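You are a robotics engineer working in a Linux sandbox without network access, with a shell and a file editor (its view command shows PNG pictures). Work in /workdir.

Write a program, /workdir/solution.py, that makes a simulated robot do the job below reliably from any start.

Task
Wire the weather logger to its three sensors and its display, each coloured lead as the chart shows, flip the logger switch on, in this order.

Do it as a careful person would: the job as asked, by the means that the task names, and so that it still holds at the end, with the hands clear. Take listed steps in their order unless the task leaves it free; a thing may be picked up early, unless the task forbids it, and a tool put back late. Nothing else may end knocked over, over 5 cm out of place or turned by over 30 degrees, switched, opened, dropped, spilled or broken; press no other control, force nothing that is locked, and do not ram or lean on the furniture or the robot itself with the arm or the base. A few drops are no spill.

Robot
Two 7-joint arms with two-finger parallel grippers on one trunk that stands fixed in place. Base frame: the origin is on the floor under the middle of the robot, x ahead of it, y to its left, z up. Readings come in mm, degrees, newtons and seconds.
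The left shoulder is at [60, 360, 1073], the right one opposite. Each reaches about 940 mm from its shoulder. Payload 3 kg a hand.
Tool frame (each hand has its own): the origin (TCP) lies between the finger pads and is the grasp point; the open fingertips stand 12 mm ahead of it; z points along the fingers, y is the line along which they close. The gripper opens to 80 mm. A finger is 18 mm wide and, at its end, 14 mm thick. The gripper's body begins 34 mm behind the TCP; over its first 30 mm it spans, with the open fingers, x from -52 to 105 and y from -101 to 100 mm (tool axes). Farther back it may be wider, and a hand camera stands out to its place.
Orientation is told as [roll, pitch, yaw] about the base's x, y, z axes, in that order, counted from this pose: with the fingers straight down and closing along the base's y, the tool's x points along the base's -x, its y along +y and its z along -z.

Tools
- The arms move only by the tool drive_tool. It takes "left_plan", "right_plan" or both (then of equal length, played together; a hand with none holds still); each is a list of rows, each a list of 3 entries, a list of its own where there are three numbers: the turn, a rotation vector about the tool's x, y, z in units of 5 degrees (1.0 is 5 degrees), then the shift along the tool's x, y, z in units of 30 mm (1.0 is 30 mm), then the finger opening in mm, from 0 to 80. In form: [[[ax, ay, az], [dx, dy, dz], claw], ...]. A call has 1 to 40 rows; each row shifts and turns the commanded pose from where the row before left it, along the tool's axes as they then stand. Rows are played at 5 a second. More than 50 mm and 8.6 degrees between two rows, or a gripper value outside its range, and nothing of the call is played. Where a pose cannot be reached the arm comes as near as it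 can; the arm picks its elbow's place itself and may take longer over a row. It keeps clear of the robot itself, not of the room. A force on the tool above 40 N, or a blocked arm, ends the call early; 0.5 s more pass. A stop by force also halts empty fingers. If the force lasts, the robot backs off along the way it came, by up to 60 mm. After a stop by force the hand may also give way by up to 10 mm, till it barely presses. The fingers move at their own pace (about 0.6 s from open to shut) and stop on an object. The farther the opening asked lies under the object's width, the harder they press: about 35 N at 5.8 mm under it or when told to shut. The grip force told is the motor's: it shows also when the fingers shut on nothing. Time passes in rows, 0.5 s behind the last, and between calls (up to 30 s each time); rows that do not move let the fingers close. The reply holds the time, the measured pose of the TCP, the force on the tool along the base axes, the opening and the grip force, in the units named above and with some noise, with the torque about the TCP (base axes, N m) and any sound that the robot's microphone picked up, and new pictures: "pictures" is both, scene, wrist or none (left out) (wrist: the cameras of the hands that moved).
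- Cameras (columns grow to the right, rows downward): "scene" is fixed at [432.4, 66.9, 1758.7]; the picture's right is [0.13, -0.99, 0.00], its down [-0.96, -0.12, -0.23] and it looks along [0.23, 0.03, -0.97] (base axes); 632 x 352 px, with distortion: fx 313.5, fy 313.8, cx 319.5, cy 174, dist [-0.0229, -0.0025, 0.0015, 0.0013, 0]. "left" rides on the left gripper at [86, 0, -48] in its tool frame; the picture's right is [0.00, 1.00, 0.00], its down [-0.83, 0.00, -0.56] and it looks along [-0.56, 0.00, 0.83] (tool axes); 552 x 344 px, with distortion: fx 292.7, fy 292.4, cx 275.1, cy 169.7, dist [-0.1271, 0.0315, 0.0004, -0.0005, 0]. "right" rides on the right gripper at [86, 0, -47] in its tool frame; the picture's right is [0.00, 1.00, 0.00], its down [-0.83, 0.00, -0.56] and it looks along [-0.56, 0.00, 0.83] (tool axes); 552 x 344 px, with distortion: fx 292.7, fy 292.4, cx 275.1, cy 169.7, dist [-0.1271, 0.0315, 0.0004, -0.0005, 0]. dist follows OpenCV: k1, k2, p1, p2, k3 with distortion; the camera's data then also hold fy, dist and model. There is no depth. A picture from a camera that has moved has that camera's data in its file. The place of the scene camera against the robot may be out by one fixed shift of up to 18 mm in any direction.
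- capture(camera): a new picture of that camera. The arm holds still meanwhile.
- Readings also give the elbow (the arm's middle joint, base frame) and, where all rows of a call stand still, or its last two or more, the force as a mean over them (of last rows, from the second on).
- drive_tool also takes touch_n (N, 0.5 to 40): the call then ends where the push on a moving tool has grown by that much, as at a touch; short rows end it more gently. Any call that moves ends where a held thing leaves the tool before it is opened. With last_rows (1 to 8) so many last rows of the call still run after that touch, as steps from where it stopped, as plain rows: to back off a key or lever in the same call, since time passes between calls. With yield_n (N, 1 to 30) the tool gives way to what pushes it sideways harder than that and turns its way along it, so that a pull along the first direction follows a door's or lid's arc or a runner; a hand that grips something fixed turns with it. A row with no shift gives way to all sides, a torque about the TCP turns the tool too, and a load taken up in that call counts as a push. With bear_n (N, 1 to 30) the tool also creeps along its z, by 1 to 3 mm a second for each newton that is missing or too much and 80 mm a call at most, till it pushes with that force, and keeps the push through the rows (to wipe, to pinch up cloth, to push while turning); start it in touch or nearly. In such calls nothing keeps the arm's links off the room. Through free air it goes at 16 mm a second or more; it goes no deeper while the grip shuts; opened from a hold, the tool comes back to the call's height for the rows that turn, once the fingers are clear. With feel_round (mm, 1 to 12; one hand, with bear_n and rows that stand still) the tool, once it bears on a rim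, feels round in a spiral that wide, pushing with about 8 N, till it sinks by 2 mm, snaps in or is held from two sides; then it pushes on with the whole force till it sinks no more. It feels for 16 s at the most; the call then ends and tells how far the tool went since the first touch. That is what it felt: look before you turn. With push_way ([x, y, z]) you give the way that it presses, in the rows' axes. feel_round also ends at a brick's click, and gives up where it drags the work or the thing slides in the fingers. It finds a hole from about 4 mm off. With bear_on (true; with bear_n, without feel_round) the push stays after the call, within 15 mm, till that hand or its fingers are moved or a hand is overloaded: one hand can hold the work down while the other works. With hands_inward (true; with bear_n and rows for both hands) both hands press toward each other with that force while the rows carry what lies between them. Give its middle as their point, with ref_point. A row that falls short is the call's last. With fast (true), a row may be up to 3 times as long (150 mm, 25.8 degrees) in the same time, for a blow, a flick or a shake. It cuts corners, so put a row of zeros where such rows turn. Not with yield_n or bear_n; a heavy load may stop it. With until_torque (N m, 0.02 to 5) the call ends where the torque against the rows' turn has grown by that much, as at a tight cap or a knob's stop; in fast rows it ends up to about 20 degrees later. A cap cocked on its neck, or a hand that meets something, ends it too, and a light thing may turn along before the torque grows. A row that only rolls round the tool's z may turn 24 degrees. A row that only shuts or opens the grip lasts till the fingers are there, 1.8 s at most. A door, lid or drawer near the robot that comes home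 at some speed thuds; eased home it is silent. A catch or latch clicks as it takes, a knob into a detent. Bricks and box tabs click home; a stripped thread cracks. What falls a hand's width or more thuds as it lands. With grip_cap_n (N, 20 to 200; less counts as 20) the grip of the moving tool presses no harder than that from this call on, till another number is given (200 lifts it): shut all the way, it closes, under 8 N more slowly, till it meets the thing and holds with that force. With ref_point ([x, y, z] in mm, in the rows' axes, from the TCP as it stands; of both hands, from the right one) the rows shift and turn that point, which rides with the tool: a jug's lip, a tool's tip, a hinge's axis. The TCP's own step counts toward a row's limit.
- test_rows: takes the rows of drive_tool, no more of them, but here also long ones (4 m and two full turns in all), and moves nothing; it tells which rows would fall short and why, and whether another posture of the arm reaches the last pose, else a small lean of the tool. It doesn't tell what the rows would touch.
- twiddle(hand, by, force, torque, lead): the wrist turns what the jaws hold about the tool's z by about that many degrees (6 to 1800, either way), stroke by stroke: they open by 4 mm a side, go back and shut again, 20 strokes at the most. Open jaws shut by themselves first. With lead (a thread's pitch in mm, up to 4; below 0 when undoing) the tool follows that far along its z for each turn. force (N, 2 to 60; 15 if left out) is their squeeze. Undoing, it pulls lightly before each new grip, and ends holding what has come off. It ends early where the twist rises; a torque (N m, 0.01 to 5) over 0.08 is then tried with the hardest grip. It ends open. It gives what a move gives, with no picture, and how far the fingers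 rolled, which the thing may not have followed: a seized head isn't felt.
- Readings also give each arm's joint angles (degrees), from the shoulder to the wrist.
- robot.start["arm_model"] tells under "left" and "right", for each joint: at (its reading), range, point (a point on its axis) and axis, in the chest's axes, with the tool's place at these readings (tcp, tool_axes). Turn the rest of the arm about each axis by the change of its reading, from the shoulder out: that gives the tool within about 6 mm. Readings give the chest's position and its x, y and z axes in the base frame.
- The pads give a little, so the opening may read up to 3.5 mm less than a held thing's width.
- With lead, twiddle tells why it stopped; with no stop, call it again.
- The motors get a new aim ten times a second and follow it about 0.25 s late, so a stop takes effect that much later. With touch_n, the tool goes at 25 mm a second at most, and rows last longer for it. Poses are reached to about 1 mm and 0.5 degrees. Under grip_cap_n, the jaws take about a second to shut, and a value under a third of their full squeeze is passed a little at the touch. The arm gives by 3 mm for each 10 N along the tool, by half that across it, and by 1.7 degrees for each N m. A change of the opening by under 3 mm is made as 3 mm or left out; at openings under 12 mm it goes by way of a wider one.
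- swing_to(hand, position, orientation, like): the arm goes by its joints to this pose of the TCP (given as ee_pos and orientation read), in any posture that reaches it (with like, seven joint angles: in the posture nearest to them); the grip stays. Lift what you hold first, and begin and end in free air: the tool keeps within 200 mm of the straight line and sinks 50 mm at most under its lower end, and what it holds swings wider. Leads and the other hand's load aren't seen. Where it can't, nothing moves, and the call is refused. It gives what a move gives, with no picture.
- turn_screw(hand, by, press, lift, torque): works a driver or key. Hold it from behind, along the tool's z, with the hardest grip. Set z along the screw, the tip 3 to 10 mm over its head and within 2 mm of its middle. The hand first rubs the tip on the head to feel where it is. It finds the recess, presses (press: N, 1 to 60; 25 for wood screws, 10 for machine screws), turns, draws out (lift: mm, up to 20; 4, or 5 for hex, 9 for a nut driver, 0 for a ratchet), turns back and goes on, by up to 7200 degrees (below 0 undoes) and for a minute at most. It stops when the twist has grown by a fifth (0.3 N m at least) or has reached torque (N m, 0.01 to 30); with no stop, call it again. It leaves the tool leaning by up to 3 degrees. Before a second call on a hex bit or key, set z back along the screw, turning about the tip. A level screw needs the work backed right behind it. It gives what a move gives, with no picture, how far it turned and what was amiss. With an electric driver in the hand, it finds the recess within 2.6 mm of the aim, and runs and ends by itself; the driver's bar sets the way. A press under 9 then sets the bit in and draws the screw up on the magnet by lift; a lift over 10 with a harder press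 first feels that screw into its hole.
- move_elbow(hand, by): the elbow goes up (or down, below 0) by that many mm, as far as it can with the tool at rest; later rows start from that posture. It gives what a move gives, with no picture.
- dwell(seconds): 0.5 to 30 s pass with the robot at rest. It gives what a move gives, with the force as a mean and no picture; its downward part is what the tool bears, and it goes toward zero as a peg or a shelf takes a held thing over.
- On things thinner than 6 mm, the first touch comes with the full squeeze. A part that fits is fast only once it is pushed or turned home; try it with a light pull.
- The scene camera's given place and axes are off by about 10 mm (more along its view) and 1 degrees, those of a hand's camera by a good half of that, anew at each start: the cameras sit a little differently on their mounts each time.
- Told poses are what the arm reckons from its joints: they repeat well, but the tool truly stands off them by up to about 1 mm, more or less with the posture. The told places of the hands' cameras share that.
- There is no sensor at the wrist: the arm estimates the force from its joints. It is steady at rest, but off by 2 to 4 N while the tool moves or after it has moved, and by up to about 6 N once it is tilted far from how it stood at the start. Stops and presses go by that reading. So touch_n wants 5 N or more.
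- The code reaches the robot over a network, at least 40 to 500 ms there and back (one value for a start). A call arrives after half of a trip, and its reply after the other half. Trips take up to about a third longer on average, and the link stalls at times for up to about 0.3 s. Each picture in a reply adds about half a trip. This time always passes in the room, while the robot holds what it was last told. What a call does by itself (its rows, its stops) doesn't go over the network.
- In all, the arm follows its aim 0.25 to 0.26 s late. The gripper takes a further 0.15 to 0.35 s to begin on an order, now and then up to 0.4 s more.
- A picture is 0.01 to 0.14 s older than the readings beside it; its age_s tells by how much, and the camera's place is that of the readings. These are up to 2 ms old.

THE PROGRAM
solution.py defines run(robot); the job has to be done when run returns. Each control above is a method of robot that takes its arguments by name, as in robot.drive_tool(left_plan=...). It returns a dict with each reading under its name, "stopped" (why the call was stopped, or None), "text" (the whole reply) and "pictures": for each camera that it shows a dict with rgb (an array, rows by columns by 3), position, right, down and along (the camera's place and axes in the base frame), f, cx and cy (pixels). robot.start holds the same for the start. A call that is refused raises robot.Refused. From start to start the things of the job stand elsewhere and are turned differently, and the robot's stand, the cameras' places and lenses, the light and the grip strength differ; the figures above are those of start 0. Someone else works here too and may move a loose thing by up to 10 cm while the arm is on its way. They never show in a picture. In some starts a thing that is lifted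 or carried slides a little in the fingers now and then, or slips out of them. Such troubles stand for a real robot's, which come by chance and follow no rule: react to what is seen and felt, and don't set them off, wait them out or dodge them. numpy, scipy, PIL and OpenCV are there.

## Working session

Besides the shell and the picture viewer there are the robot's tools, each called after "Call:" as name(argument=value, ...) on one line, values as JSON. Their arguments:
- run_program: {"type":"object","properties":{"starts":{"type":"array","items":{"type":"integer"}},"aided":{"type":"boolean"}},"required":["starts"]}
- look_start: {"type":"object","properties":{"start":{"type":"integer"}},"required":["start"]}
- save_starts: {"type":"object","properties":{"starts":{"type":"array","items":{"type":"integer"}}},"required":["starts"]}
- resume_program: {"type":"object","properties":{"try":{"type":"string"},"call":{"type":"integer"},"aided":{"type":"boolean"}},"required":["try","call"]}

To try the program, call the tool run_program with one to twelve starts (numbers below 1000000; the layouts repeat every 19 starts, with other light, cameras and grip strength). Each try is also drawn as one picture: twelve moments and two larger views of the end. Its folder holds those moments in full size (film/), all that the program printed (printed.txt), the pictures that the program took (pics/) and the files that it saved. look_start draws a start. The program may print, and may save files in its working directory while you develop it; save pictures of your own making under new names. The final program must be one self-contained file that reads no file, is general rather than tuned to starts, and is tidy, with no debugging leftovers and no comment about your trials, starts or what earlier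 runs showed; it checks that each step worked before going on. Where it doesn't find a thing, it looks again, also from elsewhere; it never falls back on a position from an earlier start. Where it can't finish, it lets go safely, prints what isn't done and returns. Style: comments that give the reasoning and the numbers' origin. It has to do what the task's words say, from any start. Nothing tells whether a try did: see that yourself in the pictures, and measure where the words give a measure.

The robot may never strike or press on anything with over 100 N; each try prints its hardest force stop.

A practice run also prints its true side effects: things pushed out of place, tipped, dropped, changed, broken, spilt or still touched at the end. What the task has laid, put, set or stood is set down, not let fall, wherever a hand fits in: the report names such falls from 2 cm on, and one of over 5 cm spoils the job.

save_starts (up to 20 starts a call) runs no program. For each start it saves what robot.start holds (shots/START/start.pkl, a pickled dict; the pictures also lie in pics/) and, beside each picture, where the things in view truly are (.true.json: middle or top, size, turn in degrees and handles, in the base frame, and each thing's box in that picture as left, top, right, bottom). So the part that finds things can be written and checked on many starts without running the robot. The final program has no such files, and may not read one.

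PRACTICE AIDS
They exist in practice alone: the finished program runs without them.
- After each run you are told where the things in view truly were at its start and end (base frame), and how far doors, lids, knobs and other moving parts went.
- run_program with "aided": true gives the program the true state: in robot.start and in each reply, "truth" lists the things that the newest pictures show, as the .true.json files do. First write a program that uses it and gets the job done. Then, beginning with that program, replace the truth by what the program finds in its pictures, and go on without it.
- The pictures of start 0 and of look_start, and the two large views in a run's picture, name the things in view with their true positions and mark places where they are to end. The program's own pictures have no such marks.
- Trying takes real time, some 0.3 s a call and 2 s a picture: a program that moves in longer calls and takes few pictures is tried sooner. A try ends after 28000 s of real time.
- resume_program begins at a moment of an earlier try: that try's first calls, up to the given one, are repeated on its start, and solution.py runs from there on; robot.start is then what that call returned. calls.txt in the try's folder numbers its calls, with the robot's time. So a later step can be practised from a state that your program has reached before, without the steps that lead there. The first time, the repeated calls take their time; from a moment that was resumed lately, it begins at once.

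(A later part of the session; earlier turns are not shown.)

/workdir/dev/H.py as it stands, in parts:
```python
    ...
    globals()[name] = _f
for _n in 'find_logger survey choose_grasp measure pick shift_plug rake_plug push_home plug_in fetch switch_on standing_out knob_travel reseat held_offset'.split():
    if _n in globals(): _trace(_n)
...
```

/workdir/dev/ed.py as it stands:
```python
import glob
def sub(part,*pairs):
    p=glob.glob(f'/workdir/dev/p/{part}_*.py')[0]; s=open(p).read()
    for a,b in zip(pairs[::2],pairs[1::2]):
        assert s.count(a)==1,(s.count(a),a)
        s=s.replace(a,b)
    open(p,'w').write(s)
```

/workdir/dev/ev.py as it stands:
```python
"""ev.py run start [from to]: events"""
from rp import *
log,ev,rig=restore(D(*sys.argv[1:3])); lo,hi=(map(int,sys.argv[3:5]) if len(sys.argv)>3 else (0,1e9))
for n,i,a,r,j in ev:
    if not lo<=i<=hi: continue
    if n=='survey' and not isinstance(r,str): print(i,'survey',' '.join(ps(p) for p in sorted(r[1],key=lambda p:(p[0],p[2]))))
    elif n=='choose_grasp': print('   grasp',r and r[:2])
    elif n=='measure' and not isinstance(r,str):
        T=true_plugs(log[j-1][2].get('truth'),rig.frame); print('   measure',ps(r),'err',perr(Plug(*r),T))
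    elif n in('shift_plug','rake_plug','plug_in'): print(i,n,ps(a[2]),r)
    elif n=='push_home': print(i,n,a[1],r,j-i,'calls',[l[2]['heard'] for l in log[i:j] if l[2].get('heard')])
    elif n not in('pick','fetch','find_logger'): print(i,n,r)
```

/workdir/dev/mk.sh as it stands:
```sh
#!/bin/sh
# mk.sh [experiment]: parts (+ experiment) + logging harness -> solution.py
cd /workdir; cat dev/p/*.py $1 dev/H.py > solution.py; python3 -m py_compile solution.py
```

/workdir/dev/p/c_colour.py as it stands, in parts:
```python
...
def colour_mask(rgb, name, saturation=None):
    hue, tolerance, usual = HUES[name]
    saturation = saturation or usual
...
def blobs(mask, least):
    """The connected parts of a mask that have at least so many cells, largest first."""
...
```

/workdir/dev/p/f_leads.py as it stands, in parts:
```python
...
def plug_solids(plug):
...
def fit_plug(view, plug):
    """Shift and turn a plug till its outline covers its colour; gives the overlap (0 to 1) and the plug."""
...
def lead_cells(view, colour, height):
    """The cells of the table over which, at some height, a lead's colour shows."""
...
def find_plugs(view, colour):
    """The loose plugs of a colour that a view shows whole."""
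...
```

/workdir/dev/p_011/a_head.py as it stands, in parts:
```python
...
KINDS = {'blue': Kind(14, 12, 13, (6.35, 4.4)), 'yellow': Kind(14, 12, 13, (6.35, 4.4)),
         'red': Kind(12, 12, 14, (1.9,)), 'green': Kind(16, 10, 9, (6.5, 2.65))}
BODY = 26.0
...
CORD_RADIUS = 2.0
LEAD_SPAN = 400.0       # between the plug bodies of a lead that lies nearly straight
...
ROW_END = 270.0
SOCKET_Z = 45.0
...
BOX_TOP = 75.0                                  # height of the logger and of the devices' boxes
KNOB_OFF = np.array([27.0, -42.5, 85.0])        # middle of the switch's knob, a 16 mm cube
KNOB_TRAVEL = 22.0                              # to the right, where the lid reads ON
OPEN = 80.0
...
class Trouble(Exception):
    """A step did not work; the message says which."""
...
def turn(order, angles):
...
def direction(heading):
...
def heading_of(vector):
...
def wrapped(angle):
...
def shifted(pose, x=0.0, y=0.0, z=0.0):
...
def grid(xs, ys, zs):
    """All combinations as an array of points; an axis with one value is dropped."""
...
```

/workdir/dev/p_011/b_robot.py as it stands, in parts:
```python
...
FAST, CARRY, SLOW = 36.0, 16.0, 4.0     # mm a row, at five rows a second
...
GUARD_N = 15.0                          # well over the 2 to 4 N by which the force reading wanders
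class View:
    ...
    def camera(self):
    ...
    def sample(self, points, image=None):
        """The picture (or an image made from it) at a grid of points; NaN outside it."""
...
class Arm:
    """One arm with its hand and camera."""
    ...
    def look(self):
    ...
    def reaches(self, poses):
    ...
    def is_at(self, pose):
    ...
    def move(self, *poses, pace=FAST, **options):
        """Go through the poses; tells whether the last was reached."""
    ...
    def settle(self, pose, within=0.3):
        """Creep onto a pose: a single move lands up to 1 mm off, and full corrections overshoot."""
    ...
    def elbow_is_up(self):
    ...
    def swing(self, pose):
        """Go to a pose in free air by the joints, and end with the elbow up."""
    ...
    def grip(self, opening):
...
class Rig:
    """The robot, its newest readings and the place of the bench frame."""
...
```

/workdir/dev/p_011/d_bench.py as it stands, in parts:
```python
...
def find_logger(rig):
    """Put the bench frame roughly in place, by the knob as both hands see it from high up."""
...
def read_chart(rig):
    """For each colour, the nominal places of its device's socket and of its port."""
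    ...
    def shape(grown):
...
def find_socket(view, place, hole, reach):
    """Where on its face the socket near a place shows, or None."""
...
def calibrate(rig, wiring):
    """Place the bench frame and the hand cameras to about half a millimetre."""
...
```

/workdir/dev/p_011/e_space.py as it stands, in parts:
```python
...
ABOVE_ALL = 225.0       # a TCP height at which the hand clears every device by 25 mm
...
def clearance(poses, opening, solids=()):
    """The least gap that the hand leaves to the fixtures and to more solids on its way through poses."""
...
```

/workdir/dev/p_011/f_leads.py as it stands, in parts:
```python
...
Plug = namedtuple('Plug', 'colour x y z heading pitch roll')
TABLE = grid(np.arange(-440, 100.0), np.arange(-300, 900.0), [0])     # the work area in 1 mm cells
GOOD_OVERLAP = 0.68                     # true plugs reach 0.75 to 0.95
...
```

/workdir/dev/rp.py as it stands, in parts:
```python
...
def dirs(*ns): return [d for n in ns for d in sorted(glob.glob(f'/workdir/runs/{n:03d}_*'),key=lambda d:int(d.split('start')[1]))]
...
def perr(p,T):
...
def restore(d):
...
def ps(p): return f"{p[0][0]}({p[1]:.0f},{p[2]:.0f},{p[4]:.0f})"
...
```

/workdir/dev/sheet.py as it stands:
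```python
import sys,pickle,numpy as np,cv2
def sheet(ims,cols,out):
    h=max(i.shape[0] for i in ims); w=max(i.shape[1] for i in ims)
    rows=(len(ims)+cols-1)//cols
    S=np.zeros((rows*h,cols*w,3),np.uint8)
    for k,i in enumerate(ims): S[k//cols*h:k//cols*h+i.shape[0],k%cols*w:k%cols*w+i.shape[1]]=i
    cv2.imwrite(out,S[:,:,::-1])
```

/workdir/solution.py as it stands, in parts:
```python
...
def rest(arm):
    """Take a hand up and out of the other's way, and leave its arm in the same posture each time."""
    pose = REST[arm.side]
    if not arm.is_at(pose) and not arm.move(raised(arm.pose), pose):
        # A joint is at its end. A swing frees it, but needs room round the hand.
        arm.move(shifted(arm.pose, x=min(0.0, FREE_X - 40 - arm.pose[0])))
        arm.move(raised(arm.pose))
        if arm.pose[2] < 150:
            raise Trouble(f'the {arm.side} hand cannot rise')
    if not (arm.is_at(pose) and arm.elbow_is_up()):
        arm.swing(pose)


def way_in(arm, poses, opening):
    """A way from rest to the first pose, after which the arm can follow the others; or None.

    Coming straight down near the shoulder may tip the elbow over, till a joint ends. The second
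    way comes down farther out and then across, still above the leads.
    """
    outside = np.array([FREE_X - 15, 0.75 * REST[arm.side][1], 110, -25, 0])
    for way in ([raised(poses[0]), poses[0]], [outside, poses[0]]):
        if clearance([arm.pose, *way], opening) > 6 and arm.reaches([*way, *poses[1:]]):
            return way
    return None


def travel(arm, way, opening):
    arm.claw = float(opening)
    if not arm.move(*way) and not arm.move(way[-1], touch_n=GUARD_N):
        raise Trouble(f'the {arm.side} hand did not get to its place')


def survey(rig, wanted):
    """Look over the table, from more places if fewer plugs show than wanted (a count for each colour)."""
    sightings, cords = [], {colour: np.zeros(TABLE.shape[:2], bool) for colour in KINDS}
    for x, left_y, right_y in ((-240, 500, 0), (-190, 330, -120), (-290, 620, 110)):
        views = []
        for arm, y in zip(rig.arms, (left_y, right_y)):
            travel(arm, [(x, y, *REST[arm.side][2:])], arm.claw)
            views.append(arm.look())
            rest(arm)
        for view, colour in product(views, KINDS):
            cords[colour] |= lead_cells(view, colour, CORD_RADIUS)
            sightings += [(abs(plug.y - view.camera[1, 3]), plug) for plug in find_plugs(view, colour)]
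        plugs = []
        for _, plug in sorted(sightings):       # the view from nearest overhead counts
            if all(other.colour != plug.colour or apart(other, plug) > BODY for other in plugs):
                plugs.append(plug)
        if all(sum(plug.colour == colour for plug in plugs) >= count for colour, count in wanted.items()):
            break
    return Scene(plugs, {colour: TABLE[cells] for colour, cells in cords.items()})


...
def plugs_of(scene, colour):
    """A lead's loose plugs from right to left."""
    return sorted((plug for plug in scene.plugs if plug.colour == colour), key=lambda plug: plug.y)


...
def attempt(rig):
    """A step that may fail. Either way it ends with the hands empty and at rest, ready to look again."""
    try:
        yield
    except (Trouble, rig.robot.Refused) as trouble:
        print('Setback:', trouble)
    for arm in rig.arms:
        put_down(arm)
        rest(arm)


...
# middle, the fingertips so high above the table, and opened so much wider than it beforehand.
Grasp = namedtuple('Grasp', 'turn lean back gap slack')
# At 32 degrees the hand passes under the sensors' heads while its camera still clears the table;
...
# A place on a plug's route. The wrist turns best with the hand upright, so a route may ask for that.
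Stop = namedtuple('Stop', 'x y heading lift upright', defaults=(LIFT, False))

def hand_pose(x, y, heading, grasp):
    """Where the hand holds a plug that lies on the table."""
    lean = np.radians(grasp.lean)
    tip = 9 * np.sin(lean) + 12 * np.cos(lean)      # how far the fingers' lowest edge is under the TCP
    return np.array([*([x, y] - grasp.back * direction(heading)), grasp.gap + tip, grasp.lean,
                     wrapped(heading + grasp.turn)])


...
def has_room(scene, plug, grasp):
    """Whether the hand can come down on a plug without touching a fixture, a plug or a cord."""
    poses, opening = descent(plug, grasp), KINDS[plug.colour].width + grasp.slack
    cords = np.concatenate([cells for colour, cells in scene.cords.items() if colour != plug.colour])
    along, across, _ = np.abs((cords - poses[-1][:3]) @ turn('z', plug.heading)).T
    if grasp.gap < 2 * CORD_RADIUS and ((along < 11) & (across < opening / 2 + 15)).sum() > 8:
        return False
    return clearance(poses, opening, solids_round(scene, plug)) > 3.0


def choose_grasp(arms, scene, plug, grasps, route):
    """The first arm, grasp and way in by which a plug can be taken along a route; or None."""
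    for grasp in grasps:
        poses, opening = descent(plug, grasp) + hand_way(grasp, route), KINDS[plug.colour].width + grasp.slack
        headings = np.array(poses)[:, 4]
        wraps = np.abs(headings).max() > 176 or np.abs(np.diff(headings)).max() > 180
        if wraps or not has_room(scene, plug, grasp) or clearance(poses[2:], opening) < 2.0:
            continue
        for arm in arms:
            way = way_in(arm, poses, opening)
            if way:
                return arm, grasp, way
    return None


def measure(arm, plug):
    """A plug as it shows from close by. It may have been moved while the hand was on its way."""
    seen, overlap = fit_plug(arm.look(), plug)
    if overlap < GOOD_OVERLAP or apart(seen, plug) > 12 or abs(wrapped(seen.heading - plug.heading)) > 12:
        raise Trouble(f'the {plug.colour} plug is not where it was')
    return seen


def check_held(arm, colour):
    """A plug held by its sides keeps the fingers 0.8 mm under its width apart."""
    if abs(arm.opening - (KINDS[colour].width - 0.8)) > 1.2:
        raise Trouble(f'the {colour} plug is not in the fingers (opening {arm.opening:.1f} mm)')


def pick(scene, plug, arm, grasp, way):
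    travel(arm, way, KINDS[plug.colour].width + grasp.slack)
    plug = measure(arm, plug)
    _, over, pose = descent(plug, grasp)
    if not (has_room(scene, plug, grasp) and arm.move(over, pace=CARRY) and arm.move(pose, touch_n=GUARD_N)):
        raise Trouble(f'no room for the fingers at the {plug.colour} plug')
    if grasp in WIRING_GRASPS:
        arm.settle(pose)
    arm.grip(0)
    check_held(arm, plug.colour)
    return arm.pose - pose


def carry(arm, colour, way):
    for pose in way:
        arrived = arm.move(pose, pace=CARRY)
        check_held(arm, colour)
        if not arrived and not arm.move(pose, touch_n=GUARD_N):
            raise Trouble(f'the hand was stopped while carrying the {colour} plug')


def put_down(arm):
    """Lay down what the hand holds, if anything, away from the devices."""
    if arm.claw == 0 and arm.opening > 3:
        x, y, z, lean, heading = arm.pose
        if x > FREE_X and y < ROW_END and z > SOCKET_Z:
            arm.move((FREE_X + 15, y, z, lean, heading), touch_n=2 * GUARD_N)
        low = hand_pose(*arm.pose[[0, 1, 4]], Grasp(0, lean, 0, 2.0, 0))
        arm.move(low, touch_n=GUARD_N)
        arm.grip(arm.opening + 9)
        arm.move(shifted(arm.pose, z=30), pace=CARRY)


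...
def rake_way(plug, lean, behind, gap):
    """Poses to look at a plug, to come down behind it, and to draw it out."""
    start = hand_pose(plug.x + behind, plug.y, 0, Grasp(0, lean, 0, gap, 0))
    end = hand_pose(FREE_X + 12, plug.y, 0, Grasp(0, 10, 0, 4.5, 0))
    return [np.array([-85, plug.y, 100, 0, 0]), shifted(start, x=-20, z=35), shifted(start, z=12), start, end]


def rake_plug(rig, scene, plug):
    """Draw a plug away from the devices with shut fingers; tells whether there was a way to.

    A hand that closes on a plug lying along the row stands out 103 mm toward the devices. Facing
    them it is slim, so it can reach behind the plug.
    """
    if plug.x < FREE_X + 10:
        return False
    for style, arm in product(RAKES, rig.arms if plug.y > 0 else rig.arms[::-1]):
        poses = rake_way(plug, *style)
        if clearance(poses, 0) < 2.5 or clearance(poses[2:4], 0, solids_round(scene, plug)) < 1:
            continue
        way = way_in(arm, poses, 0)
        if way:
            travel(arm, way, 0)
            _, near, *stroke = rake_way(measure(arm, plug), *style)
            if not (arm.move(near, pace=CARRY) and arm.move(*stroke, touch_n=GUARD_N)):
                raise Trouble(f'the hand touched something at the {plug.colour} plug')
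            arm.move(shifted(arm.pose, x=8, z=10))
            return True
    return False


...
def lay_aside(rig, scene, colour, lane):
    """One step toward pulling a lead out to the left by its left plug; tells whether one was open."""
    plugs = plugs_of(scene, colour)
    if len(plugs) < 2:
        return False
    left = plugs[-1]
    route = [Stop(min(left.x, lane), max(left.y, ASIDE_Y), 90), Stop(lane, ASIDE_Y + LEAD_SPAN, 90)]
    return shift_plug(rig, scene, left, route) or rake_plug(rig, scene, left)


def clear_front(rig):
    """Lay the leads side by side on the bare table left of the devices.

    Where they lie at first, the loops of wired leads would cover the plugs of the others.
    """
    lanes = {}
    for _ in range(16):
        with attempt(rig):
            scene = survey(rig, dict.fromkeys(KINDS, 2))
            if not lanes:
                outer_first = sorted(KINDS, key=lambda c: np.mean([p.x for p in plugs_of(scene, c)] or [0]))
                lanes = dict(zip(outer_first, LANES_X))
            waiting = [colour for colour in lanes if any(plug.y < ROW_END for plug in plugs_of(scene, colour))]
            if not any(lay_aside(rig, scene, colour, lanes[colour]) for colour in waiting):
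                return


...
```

```bash
cd /workdir/dev; python3 - <<'E'
from ed import sub
sub('f',"""        overlap, plug = max(fit_plug(view, Plug(colour, *middle[:2], KINDS[colour].height / 2, heading_of(way)))
                            for way in (axis, -axis))
""","""        around = TABLE[cells] - middle
        beyond = around[np.abs(np.linalg.norm(around, axis=1) - 33) < 13]       # 20 to 46 mm out
        if (beyond @ axis).sum() > 0:                                           # the cord leaves at the rear
            axis = -axis
        overlap, plug = fit_plug(view, Plug(colour, *middle[:2], KINDS[colour].height / 2, heading_of(axis)))
""")
E
cat > p/g_handling.py <<'E'
# ---------------------------------------------------------------- getting about and looking over the table

REST = {'left': (-240, 500, 320, -15, 0), 'right': (-200, -370, 320, -15, 0)}
FREE_X = -135.0         # this far from the devices the hand has room to turn any way
# The loose plugs, the places that each colour covers, and the plugs that are in their sockets.
Scene = namedtuple('Scene', 'plugs cords wired')


def raised(pose):
    return shifted(pose, z=max(0.0, ABOVE_ALL - pose[2]))


def leaning(pose, lean):
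    return np.array([*pose[:3], lean, pose[4]])


def rest(arm):
    """Take a hand up and out of the other's way, and leave its arm in the same posture each time."""
    pose = REST[arm.side]
    if not arm.is_at(pose) and not arm.move(raised(arm.pose), pose):
        # A swing frees a joint that is at its end, but it needs room round the hand.
        arm.move(shifted(arm.pose, x=min(0.0, FREE_X - 40 - arm.pose[0])), touch_n=GUARD_N)
        arm.move(raised(arm.pose), touch_n=GUARD_N)
        if arm.pose[2] < 150 or np.linalg.norm(arm.force) > GUARD_N:
            raise Trouble(f'the {arm.side} hand cannot rise')
    if not (arm.is_at(pose) and arm.elbow_is_up()):
        arm.swing(pose)


def way_in(arm, poses, opening):
    """A way from rest to the first pose, after which the arm can follow the others; or None.

    Coming straight down near the shoulder may tip the elbow over, till a joint ends. The second
    way comes down farther out and then across, still above the leads.
    """
    outside = np.array([FREE_X - 15, 0.75 * REST[arm.side][1], 110, -25, 0])
    for way in ([raised(poses[0]), poses[0]], [outside, poses[0]]):
        if clearance([arm.pose, *way], opening) > 6 and arm.reaches([*way, *poses[1:]]):
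            return way
    return None


def travel(arm, way, opening):
    arm.claw = float(opening)
    if not arm.move(*way) and not arm.move(way[-1], touch_n=GUARD_N):
        raise Trouble(f'the {arm.side} hand did not get to its place')


def survey(rig, wanted):
    """Look over the table, from more places if fewer plugs show than wanted (a count for each colour)."""
    sightings, cords = [], {colour: np.zeros(TABLE.shape[:2], bool) for colour in KINDS}
    for x, left_y, right_y in ((-240, 500, 0), (-190, 330, -120), (-290, 680, 110)):
        views = []
        for arm, y in zip(rig.arms, (left_y, right_y)):
            travel(arm, [(x, y, *REST[arm.side][2:])], arm.claw)
            views.append(arm.look())
            rest(arm)
        for view, colour in product(views, KINDS):
            cords[colour] |= lead_cells(view, colour, CORD_RADIUS)
            sightings += [(abs(plug.y - view.camera[1, 3]), plug) for plug in find_plugs(view, colour)]
        plugs = []
        for _, plug in sorted(sightings):       # the view from nearest overhead counts
            if all(other.colour != plug.colour or apart(other, plug) > BODY for other in plugs):
                plugs.append(plug)
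        if all(sum(plug.colour == colour for plug in plugs) >= count for colour, count in wanted.items()):
            break
    return Scene(plugs, {colour: TABLE[cells] for colour, cells in cords.items()}, list(rig.wired))


def apart(one, other):
    return np.hypot(one.x - other.x, one.y - other.y)


def plugs_of(scene, colour):
    """A lead's loose plugs from right to left."""
    return sorted((plug for plug in scene.plugs if plug.colour == colour), key=lambda plug: plug.y)


def solids_round(scene, plug):
    """All plugs but this one, as things to keep the hand off."""
    others = [other for other in scene.plugs if other.colour != plug.colour or apart(other, plug) > BODY]
    return [solid for other in others + scene.wired for solid in plug_solids(other)]


@contextmanager
def attempt(rig):
    """A step that may fail. Either way it ends with the hands empty and at rest, ready to look again."""
    try:
        yield
    except (Trouble, rig.robot.Refused) as trouble:
        print('Setback:', trouble)
        for arm in rig.arms:
            put_down(arm)
            if arm.pose[2] < ABOVE_ALL:     # gently, in case a cord has caught on a finger
                arm.move(raised(arm.pose), touch_n=GUARD_N)
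    for arm in rig.arms:
        rest(arm)


@contextmanager
def trying(rig, plug, hold):
    """Note a hold that fails on a plug, so that another one is chosen while the plug lies there."""
    rig.failed.append((plug, hold))
    yield
    rig.failed.pop()


def untried(rig, plug, holds):
    failed = [hold for other, hold in rig.failed if other.colour == plug.colour and apart(other, plug) < 6]
    return [hold for hold in holds if hold not in failed]


# ---------------------------------------------------------------- moving plugs

# How the hand holds a plug: turned from its heading, leaning, with the TCP so far behind the body's
# middle, the fingertips so high above the table, and opened so much wider than it beforehand.
Grasp = namedtuple('Grasp', 'turn lean back gap slack')
# At 32 degrees the hand passes under the sensors' heads while its camera still clears the table;
# 8 mm back leaves the fingers clear of the device when the plug is home.
WIRING_GRASPS = [Grasp(0, 32, 8, 1.4, slack) for slack in (12, 7)]
# Just to move a plug any hold will do; at 5 mm the fingertips stay above a cord that lies beside it.
MOVING_GRASPS = [Grasp(turn_by, lean, 0, gap, slack)
                 for gap, slack in ((1.5, 12), (5.0, 7)) for lean in (0, 30) for turn_by in (0, 180)]
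# Lean, distance behind the plug and height of the shut fingertips; the last passes over a screw tab.
RAKES = ((10, 21, 4.0), (24, 19, 4.0), (33, 15, 4.0), (33, 14, 6.6))
LIFT = 22.0             # enough to pass over another plug
# A place on a plug's route. The wrist turns best with the hand upright, so a route may ask for that.
Stop = namedtuple('Stop', 'x y heading lift upright', defaults=(LIFT, False))


def hand_pose(x, y, heading, grasp):
    """Where the hand holds a plug that lies on the table."""
    lean = np.radians(grasp.lean)
    tip = 9 * np.sin(lean) + 12 * np.cos(lean)      # how far the fingers' lowest edge is under the TCP
    return np.array([*([x, y] - grasp.back * direction(heading)), grasp.gap + tip, grasp.lean,
                     wrapped(heading + grasp.turn)])


def hand_way(grasp, route):
    return [leaning(shifted(hand_pose(*stop[:3], grasp), z=stop.lift), 0 if stop.upright else grasp.lean)
            for stop in route]


def descent(plug, grasp):
    """The pose from which a plug is measured, a pose just over it, and the grasp itself.

    An upright hand measures best, which matters for wiring; a leaning one needs less room.
    """
    pose = hand_pose(plug.x, plug.y, plug.heading, grasp)
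    return [leaning(shifted(pose, z=80), 0 if grasp in WIRING_GRASPS else grasp.lean), shifted(pose, z=25), pose]


def has_room(scene, plug, grasp):
    """Whether the hand can come down on a plug without touching a fixture, a plug or a cord."""
    poses, opening = descent(plug, grasp), KINDS[plug.colour].width + grasp.slack
    cords = np.concatenate([cells for colour, cells in scene.cords.items() if colour != plug.colour])
    along, across, _ = np.abs((cords - poses[-1][:3]) @ turn('z', plug.heading)).T
    # Fingers that stay above the cords mind only one that runs over the plug itself.
    reach = opening / 2 + 15 if grasp.gap < 2 * CORD_RADIUS else 4
    if ((along < 11) & (across < reach)).sum() > 8:
        return False
    return clearance(poses, opening, solids_round(scene, plug)) > 3.0


def choose_grasp(arms, scene, plug, grasps, route):
    """The first arm, grasp and way in by which a plug can be taken along a route; or None."""
    for grasp in untried(arms[0].rig, plug, grasps):
        poses, opening = descent(plug, grasp) + hand_way(grasp, route), KINDS[plug.colour].width + grasp.slack
        headings = np.array(poses)[:, 4]
        wraps = np.abs(headings).max() > 170 or np.abs(np.diff(headings)).max() > 180
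        if wraps or not has_room(scene, plug, grasp) or clearance(poses[2:], opening) < 2.0:
            continue
        for arm in arms:
            way = way_in(arm, poses, opening)
            if way:
                return arm, grasp, way
    return None


def measure(arm, plug):
    """A plug as it shows from close by. It may have been moved while the hand was on its way."""
    overlap, seen = fit_plug(arm.look(), plug)
    if overlap < GOOD_OVERLAP or apart(seen, plug) > 12 or abs(seen.heading - plug.heading) > 12:
        raise Trouble(f'the {plug.colour} plug is not where it was')
    return seen


def check_held(arm, colour):
    """A plug held by its sides keeps the fingers 0.8 mm under its width apart."""
    if abs(arm.opening - (KINDS[colour].width - 0.8)) > 1.2:
        raise Trouble(f'the {colour} plug is not held by its sides (opening {arm.opening:.1f} mm)')


def pick(plug, arm, grasp, way):
    """Take hold of a plug; gives how much higher the hand stands than it was meant to."""
    opening = KINDS[plug.colour].width + grasp.slack
    with trying(arm.rig, plug, grasp):
        travel(arm, way, opening)
        _, over, pose = descent(measure(arm, plug), grasp)
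        if not (clearance([arm.pose, over, pose], opening) > 1.0
                and arm.move(over, pace=CARRY) and arm.move(pose, touch_n=GUARD_N)):
            raise Trouble(f'no room for the fingers at the {plug.colour} plug')
        if grasp in WIRING_GRASPS:
            arm.settle(pose)
        arm.grip(0)
        check_held(arm, plug.colour)
    return arm.pose[2] - pose[2]


def carry(arm, colour, way, **options):
    for pose in way:
        arrived = arm.move(pose, pace=CARRY, **options)
        check_held(arm, colour)
        if not arrived:
            raise Trouble(f'the hand was stopped while carrying the {colour} plug')


def put_down(arm):
    """Lay down what the hand holds, if anything, away from the devices."""
    if arm.claw == 0 and arm.opening > 3:
        x, y, z, lean, heading = arm.pose
        if x > FREE_X and y < ROW_END and z > SOCKET_Z:
            arm.move((FREE_X + 15, y, z, lean, heading), touch_n=2 * GUARD_N)
        low = hand_pose(*arm.pose[[0, 1, 4]], Grasp(0, lean, 0, 2.0, 0))
        arm.move(low, touch_n=GUARD_N)
        arm.grip(arm.opening + 9)
        arm.move(shifted(arm.pose, z=30), pace=CARRY)


def shift_plug(rig, scene, plug, *route):
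    """Lay a plug down in a free place at the end of a route; tells whether there was a way to."""
    route = [Stop(plug.x, plug.y, plug.heading), *route]
    there = plug._replace(x=route[-1].x, y=route[-1].y, heading=route[-1].heading)
    grasps = [grasp for grasp in MOVING_GRASPS if has_room(scene, there, grasp)]
    choice = choose_grasp(rig.arms if plug.y + there.y > 0 else rig.arms[::-1], scene, plug, grasps, route)
    if choice:
        arm, grasp, _ = choice
        pick(plug, *choice)
        carry(arm, plug.colour, hand_way(grasp, route), touch_n=GUARD_N)    # the dragged cord may snag
        put_down(arm)
    return bool(choice)


def rake_way(plug, lean, behind, gap):
    """Poses to look at a plug, to come down behind it, and to draw it out."""
    start = hand_pose(plug.x + behind, plug.y, 0, Grasp(0, lean, 0, gap, 0))
    end = hand_pose(FREE_X + 12, plug.y, 0, Grasp(0, 10, 0, 4.5, 0))
    return [np.array([-85, plug.y, 100, 0, 0]), shifted(start, x=-20, z=35), shifted(start, z=12), start, end]


def rake_plug(rig, scene, plug):
    """Draw a plug away from the devices with shut fingers; tells whether there was a way to.

    A hand that closes on a plug lying along the row stands out 103 mm toward the devices. Facing
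    them it is slim, so it can reach behind the plug.
    """
    if plug.x < FREE_X + 10 or abs(abs(plug.heading) - 90) > 45:
        return False
    for style, arm in product(untried(rig, plug, RAKES), rig.arms if plug.y > 0 else rig.arms[::-1]):
        poses = rake_way(plug, *style)
        if clearance(poses, 0) < 2.5 or clearance(poses[2:4], 0, solids_round(scene, plug)) < 1:
            continue
        way = way_in(arm, poses, 0)
        if way:
            with trying(rig, plug, style):
                travel(arm, way, 0)
                _, near, *stroke = rake_way(measure(arm, plug), *style)
                if not (arm.move(near, pace=CARRY) and arm.move(*stroke, touch_n=GUARD_N)):
                    raise Trouble(f'the hand touched something at the {plug.colour} plug')
            arm.move(shifted(arm.pose, x=8, z=10))
            return True
    return False


def tow_plug(rig, scene, plug):
    """Move a plug that can't be taken by pulling on its lead's other plug; tells whether there was a way to."""
    other = max(plugs_of(scene, plug.colour), key=lambda other: apart(other, plug))
    if other == plug:
        return False
    straight = heading_of([other.x - plug.x, other.y - plug.y])
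    # A plug in front of the devices is best drawn out aslant; elsewhere its lead keeps to its lane.
    for slant, by in product((35, 15, 0) if plug.y < ROW_END + 50 else (0, 10), (80, 45)):
        heading = wrapped(straight + np.sign(straight) * slant)
        x, y = [plug.x, plug.y] + (LEAD_SPAN + by) * direction(heading)
        if x > TABLE[0, 0, 0] + 60 and y > TABLE[0, 0, 1] + 60:
            if shift_plug(rig, scene, other, Stop(x, y, heading)):
                return True
    return False


LANES_X = (-290.0, -220.0, -150.0, -80.0)       # 70 mm apart, which leaves room for the fingers
ASIDE_Y = ROW_END + 110.0                       # where the trailing plug of a lead laid aside ends


def lay_aside(rig, scene, colour, lane):
    """One step toward pulling a lead out to the left by its left plug; tells whether one was open."""
    middle = np.median(scene.cords[colour][:, 1])
    for left in [plug for plug in plugs_of(scene, colour) if plug.y > middle][-1:]:
        past_the_row = Stop(min(left.x, lane), max(left.y, ASIDE_Y), 90)
        if any(shift_plug(rig, scene, left, past_the_row, Stop(lane, ASIDE_Y + LEAD_SPAN + more, 90))
               for more in (0, -40, 45)):
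            return True
        # By the row's end only a hand that leans to the left fits, and it doesn't reach the lane's end.
        if ROW_END < left.y < ASIDE_Y and shift_plug(rig, scene, left, Stop(left.x, ASIDE_Y + 30, 90)):
            return True
        return rake_plug(rig, scene, left)
    return False


def loosen(rig, scene, colour):
    """Work on a lead's right end where its left plug can't be got at; tells whether there was a way to."""
    plugs = plugs_of(scene, colour)
    if len(plugs) == 1:     # the other one is hidden, at the far end of the cord
        x, y, _ = max(scene.cords[colour], key=lambda cell: abs(cell[1] - plugs[0].y))
        plugs.append(plugs[0]._replace(x=x, y=y))
    return bool(plugs) and (tow_plug(rig, scene, plugs[-1]) or rake_plug(rig, scene, plugs[0]))


def clear_front(rig):
    """Lay the leads side by side on the bare table left of the devices.

    Where they lie at first, the loops of wired leads would lie over the others and trap them.
    """
    lanes = {}
    for _ in range(20):
        with attempt(rig):
            scene = survey(rig, dict.fromkeys(KINDS, 2))
            if not all(len(cells) for cells in scene.cords.values()):
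                raise Trouble('not all leads show')
            lanes = lanes or dict(zip(sorted(KINDS, key=lambda c: scene.cords[c][:, 0].mean()), LANES_X))
            waiting = [colour for colour in lanes if (scene.cords[colour][:, 1] < ROW_END + 40).sum() > 150]
            if not waiting:
                return
            if not (any(lay_aside(rig, scene, colour, lanes[colour]) for colour in waiting)
                    or any(loosen(rig, scene, colour) for colour in waiting)):
                rig.failed.clear()
                raise Trouble('no way to move the leads in front of the devices')
    raise Trouble('the leads could not be laid aside')


E
cat > p/h_wiring.py <<'E'
# ---------------------------------------------------------------- plugging in

CORRIDOR_X = -270.0     # the loops of wired leads reach 200 mm from the devices
# Offsets (left, up) at which a socket is tried. It catches a plug from 1 mm off, and the fingers
# centre a plug sideways but let it tip, so height comes first.
TRIES = [(0, 0), (0, 1.2), (0, -1.2), (1.1, 0), (-1.1, 0), (0, 2.5), (0, -2.5)]
FEEL_N, PUSH_N = 8.0, 28.0      # a plug slides in with about 4 N, and snaps home with up to 25 N
HOME_GAP = 2.0                  # seated plugs measure 0.7 mm at most; the catch begins 3 to 4 mm out


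def arm_for(rig, socket):
    return rig.left if socket[1] > 0 else rig.right


def seated_plug(colour, socket):
    return Plug(colour, -BODY / 2, socket[1], socket[2], 0.0)


def sight_sockets(rig, wiring):
    """Measure each socket from where its arm will stand to plug it, which cancels that arm's error."""
    sockets = [(place, KINDS[colour].hole) for colour, places in wiring.items() for place in places]
    for arm in rig.arms:
        own = sorted((s for s in sockets if arm_for(rig, s[0]) is arm), key=lambda socket: abs(socket[0][1]))
        travel(arm, [(FREE_X, own[0][0][1], 110, 0, 0)], 50)
        for place, hole in own:
            for x, z in ((-55, 60), (-70, 70), (-60, 50)):
                arm.move((x, place[1], z, 32, 0), pace=CARRY)
                seen = find_socket(arm.look(), place, hole, 4.0)
                if seen is not None:
                    place[:] = seen
                    break
            else:
                raise Trouble('a socket does not show where the chart has it')
        rest(arm)


def push_home(arm, colour, mouth):
    """Feel a held plug into its socket and push it home. At the mouth pose its nose meets the face."""
    nose = KINDS[colour].nose
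    for left, up in TRIES:
        before = shifted(mouth, -4, left, up)
        if not arm.move(before, touch_n=GUARD_N):       # the plug has slid forward in the fingers
            break
        arm.settle(before)
        check_held(arm, colour)
        arm.move(shifted(arm.pose, x=10), pace=1.0, touch_n=FEEL_N)
        if arm.pose[0] - mouth[0] > 1.2:
            arm.move(shifted(arm.pose, x=nose + 5), pace=1.5, touch_n=PUSH_N)
            if 'snap' in str(arm.rig.reply.get('heard')) or arm.pose[0] - mouth[0] > nose - 1:
                return
        arm.move(shifted(arm.pose, x=before[0] - arm.pose[0]), pace=SLOW)
    raise Trouble(f'the {colour} plug did not go into its socket')


def let_go(arm, colour):
    arm.grip(KINDS[colour].width + 12)
    arm.move(shifted(arm.pose, x=-25, z=40), pace=CARRY)


def plug_in(rig, scene, plug, socket, tethered):
    """Take a plug to its socket; tells whether there was a way to."""
    kind = KINDS[plug.colour]
    y, level = socket[1], socket[2] - kind.height / 2
    route = [Stop(plug.x, plug.y, plug.heading), Stop(plug.x, plug.y, plug.heading, level, True)]
    if not tethered and plug.y > y + 250:       # round the loops of the wired leads
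        route.append(Stop(CORRIDOR_X, y + 200, -90, level, True))
    route += [Stop(CORRIDOR_X + 50, y, 0, level, True), Stop(-80, y, 0, level), Stop(-BODY / 2, y, 0, level)]
    choice = choose_grasp([arm_for(rig, socket)], scene, plug, WIRING_GRASPS, route)
    if choice:
        arm, grasp, _ = choice
        *way, home = hand_way(grasp, route)
        mouth = shifted(home, x=-kind.nose, z=pick(plug, *choice))
        carry(arm, plug.colour, [*way, shifted(mouth, x=-15)])
        push_home(arm, plug.colour, mouth)
        let_go(arm, plug.colour)
    return bool(choice)


def standing_out(view, colour, socket):
    """The gap between a plug's body and its device; infinite where the socket holds no such plug.

    Along the plug's top its colour ends where its body does. The logger is blue too, but only
    half as strongly as the blue plug.
    """
    xs = np.arange(-24, 8, 0.25)
    top, beside = (view.sample(socket + grid(xs, ys, [KINDS[colour].height / 2]))
                   for ys in (np.linspace(-4, 4, 9), [-14, -13, 13, 14]))
    strength, around = ((colour_mask(rgb, colour) * np.nan_to_num(np.ptp(rgb, axis=-1))) for rgb in (top, beside))
    body = xs < -16     # covered by the body as long as the nose is in the socket at all
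    level = 0.6 * np.median(strength[body])
    if (strength[body] > level).mean() < 0.75 or np.median(around[body]) >= level:
        return np.inf
    ends = xs[(strength.mean(1) < level) & ~body]
    return -ends[0] if len(ends) else np.inf


def secure(rig, colour, socket):
    """Look whether a plug is home, push it on if it stands out, and note the outcome in rig.wired."""
    arm, plug, kind = arm_for(rig, socket), seated_plug(colour, socket), KINDS[colour]
    rig.wired.discard(plug)
    for x, z in ((-75, 125), (-85, 115), (-80, 135)):
        travel(arm, [(x, plug.y, z, 5, 0)], kind.width + 12)
        gap = standing_out(arm.look(), colour, socket)
        if gap < HOME_GAP:
            rig.wired.add(plug)
            return
        if gap < kind.nose:
            pose, = hand_way(WIRING_GRASPS[0], [Stop(plug.x - gap, plug.y, 0, plug.z - kind.height / 2)])
            if arm.move(shifted(pose, x=-15, z=25), pose, touch_n=GUARD_N):
                arm.settle(pose)
                arm.grip(0)
                arm.move(shifted(arm.pose, x=gap + 8), pace=1.5, touch_n=PUSH_N)
            let_go(arm, colour)


def fetch(rig, scene, plug, socket, tether):
    """Move a plug toward a free place from which it can be taken to its socket."""
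    if tether is None:
        round_the_loops = [Stop(CORRIDOR_X, plug.y - 60, -90)] * bool(plug.y > ROW_END and plug.x > FREE_X - 50)
        routes = [[*round_the_loops, Stop(CORRIDOR_X, socket[1] + left, -50)] for left in (90, 20)]
    else:
        routes = [[Stop(CORRIDOR_X, tether[1] + left, heading)] for left, heading in ((160, 95), (100, 60))]
    # A plug that is hemmed in gets free when its nearest neighbours, or it, are towed away.
    near = [other for other in scene.plugs if other.colour != plug.colour and apart(other, plug) < 60]
    if not (any(shift_plug(rig, scene, plug, *route) for route in routes)
            or any(tow_plug(rig, scene, other) for other in [*near, plug]) or rake_plug(rig, scene, plug)):
        rig.failed.clear()
        raise Trouble(f'no way to take the {plug.colour} plug')


def wire_lead(rig, colour, sockets):
    """Plug in both ends of a lead: the right plug first and to the right, so that it doesn't cross itself."""
    for _ in range(14):
        filled = [socket for socket in sockets if seated_plug(colour, socket) in rig.wired]
        empty = [socket for socket in sockets if seated_plug(colour, socket) not in rig.wired]
        if not empty:
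            return
        socket = min(empty, key=lambda socket: socket[1])
        with attempt(rig):
            scene = survey(rig, {colour: len(empty)})
            plugs = plugs_of(scene, colour)
            if len(plugs) < len(empty) and check_sockets(rig, {colour: empty}):
                continue        # a plug had stayed in its socket as it slipped from the fingers
            if not plugs:
                raise Trouble(f'no loose {colour} plug shows')
            if plug_in(rig, scene, plugs[0], socket, bool(filled)):
                secure(rig, colour, socket)
            else:
                fetch(rig, scene, plugs[0], socket, filled[0] if filled else None)
    raise Trouble(f'the {colour} lead could not be wired')


def check_sockets(rig, wiring):
    """Secure the plugs of these sockets one after the other; gives how many are home."""
    pairs = sorted(((colour, socket) for colour in wiring for socket in wiring[colour]), key=lambda p: abs(p[1][1]))
    for arm in rig.arms:
        own = [pair for pair in pairs if arm_for(rig, pair[1]) is arm]
        if own:
            travel(arm, [(FREE_X, own[0][1][1], 150, 0, 0)], arm.claw)
            for colour, socket in own:
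                secure(rig, colour, socket)
            rest(arm)
    return sum(seated_plug(*pair) in rig.wired for pair in pairs)


def wire_all(rig, wiring):
    """Wire the sensors and then the display, and look at all plugs again once the last is in."""
    *sensors, display = wiring
    # From right to left, each lead is laid over the wired ones or beside them, never under them.
    order = [*sorted(sensors, key=lambda colour: wiring[colour][0, 1]), display]
    for _ in range(3):
        for colour in order:
            wire_lead(rig, colour, wiring[colour])
        with attempt(rig):
            if check_sockets(rig, wiring) == 2 * len(wiring):
                return
    raise Trouble('not all plugs stay in their sockets')


E
cat > p/i_main.py <<'E'
# ---------------------------------------------------------------- the switch, and the whole job

def knob_travel(rig):
    """How far the knob has slid toward ON."""
    for arm, y in ((rig.right, KNOB_OFF[1] - KNOB_TRAVEL / 2), (rig.left, KNOB_OFF[1])):
        travel(arm, [(-80, y, ABOVE_ALL, 10, 0)], OPEN)
        lid = KNOB_OFF + grid(np.arange(-25, 25, 0.5), np.arange(-45, 25, 0.5), [0])
        knob = blobs(colour_mask(arm.look().sample(lid), 'knob'), 500)
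        rest(arm)
        if knob:
            return KNOB_OFF[1] - lid[knob[0]][:, 1].mean()
    raise Trouble('the switch does not show')


def push_knob(rig):
    """Push the knob to the right with the side of the shut fingers, the hand standing across the row."""
    x, y, _ = KNOB_OFF
    for arm, heading in ((rig.left, -90), (rig.right, 90), (rig.right, -90)):
        # Half the knob, half a finger and 6 mm of air to its left; the fingertips 4 mm over the lid.
        start = np.array([x, y + 8 + 9 + 6, BOX_TOP + 4 + 12, 0, heading])
        end = shifted(start, y=-6 - KNOB_TRAVEL - 4)        # the arm gives by up to 4 mm
        way = way_in(arm, [shifted(start, z=40), start, end], 0)
        if way and clearance([start, end], 0) > 3:
            travel(arm, way, 0)
            if not arm.move(start, touch_n=GUARD_N):
                raise Trouble('the hand touched something at the switch')
            arm.move(end, pace=2.0, touch_n=32)             # a switch takes up to 25 N
            arm.move(shifted(arm.pose, y=10), shifted(arm.pose, y=10, z=40), pace=CARRY)
            return
    raise Trouble('the switch is out of reach')


def switch_on(rig):
    for _ in range(5):
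        with attempt(rig):
            if knob_travel(rig) > KNOB_TRAVEL - 2.5:
                return
            push_knob(rig)
    raise Trouble('the switch did not go to ON')


def run(robot):
    rig = Rig(robot)
    try:
        find_logger(rig)
        wiring = read_chart(rig)
        calibrate(rig, wiring)
        for arm in rig.arms:
            rest(arm)
        sight_sockets(rig, wiring)
        clear_front(rig)
        wire_all(rig, wiring)
        switch_on(rig)
        print('Done: all eight plugs are home and the logger is on.')
    except (Trouble, robot.Refused) as trouble:
        # Plugs are handled only within attempts, which end with the hands empty.
        print(f'Not done: {trouble}. {len(rig.wired)} of 8 plugs are home, and the logger is not on.')
E
python3 - <<'E'
from ed import sub
sub('b',"""    \"\"\"The robot, its newest readings and the place of the bench frame.\"\"\"
""","""    \"\"\"The robot, its newest readings, the place of the bench frame and how far the job has come.\"\"\"
""","""        self.arms = self.left, self.right = Arm(self, 'left'), Arm(self, 'right')
""","""        self.arms = self.left, self.right = Arm(self, 'left'), Arm(self, 'right')
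        self.wired = set()      # plugs seen to be home
        self.failed = []        # pairs of a plug and a hold that did not work on it
""")
sub('a',"contextmanager, suppress","contextmanager")
E
sed -i "s/standing_out knob_travel reseat held_offset/standing_out knob_travel tow_plug/" H.py
python3 - <<'E'
s=open('ev.py').read()
s=s.replace("perr(Plug(*r),T)","perr(Plug(*r[:5]),T)").replace("('shift_plug','rake_plug','plug_in'): print(i,n,ps(a[2]),r)","('shift_plug','rake_plug','plug_in','tow_plug'): print(i,n,ps(a[2]),*([np.int32(a[-1][:3])] if n=='shift_plug' and np.ndim(a[-1])==1 else []),r)")
open('ev.py','w').write(s)
E
cd ..; sh dev/mk.sh; cat > dev/v16.py <<'E'
from rp import *
W={'yellow':(232,25),'blue':(150,75),'red':(-150,-75),'green':(-232,-25)}
for d in dirs(11,12):
    log,ev,rig=restore(d); V=[v for v in views(log,rig) if v.st.endswith('plug_in/look/picture') and v.opening>17]
    PH=[e for e in ev if e[0]=='push_home']; o=[];o2=[]
    for v in V:
        e=[e for e in PH if e[1]<v.i][-1]; c=e[2][1]; y=e[2][2][1]
        o.append(f"{c[0]}{standing_out(v,c,np.array([0,y,45])):.1f}")
    print(d[-8:],*o,'| empty logger socket as blue:',[standing_out(v,'blue',np.array([0,y,45])) for v,y in zip(V[1:3],(-25,25))])
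E
python3 dev/v16.py
```

```text
1_start3 r0.5 r1.0 b-0.5 b0.2 y-0.0 y0.5 g0.5 g-0.0 | empty logger socket as blue: [inf, inf]
1_start5 r-0.2 r0.5 b-1.2 b-0.8 y-0.5 y-0.5 g-0.2 g-0.2 | empty logger socket as blue: [inf, inf]
1_start7 r0.2 r-0.2 b-0.2 b-0.0 y0.8 y0.5 g-0.0 g-1.2 | empty logger socket as blue: [inf, inf]
1_start9 r0.8 r0.2 b-0.5 b-0.8 y0.2 y0.8 g-0.2 g-0.8 | empty logger socket as blue: [inf, inf]
_start19 | empty logger socket as blue: []
_start21 r0.5 r0.5 b-0.2 b0.5 y-0.0 | empty logger socket as blue: [inf, inf]
_start23 r0.8 r0.8 b-0.2 b-1.0 y0.8 y-0.5 g-0.0 g-0.2 | empty logger socket as blue: [inf, inf]
_start25 | empty logger socket as blue: []
_start29 r0.2 r-0.2 b-0.8 b0.5 y0.5 y0.2 | empty logger socket as blue: [inf, inf]
_start30 r1.8 r1.0 b-0.8 b-0.0 y0.5 y-0.5 | empty logger socket as blue: [inf, inf]
```

```bash
cd /workdir
sh dev/mk.sh
```

```text
(no output)
```

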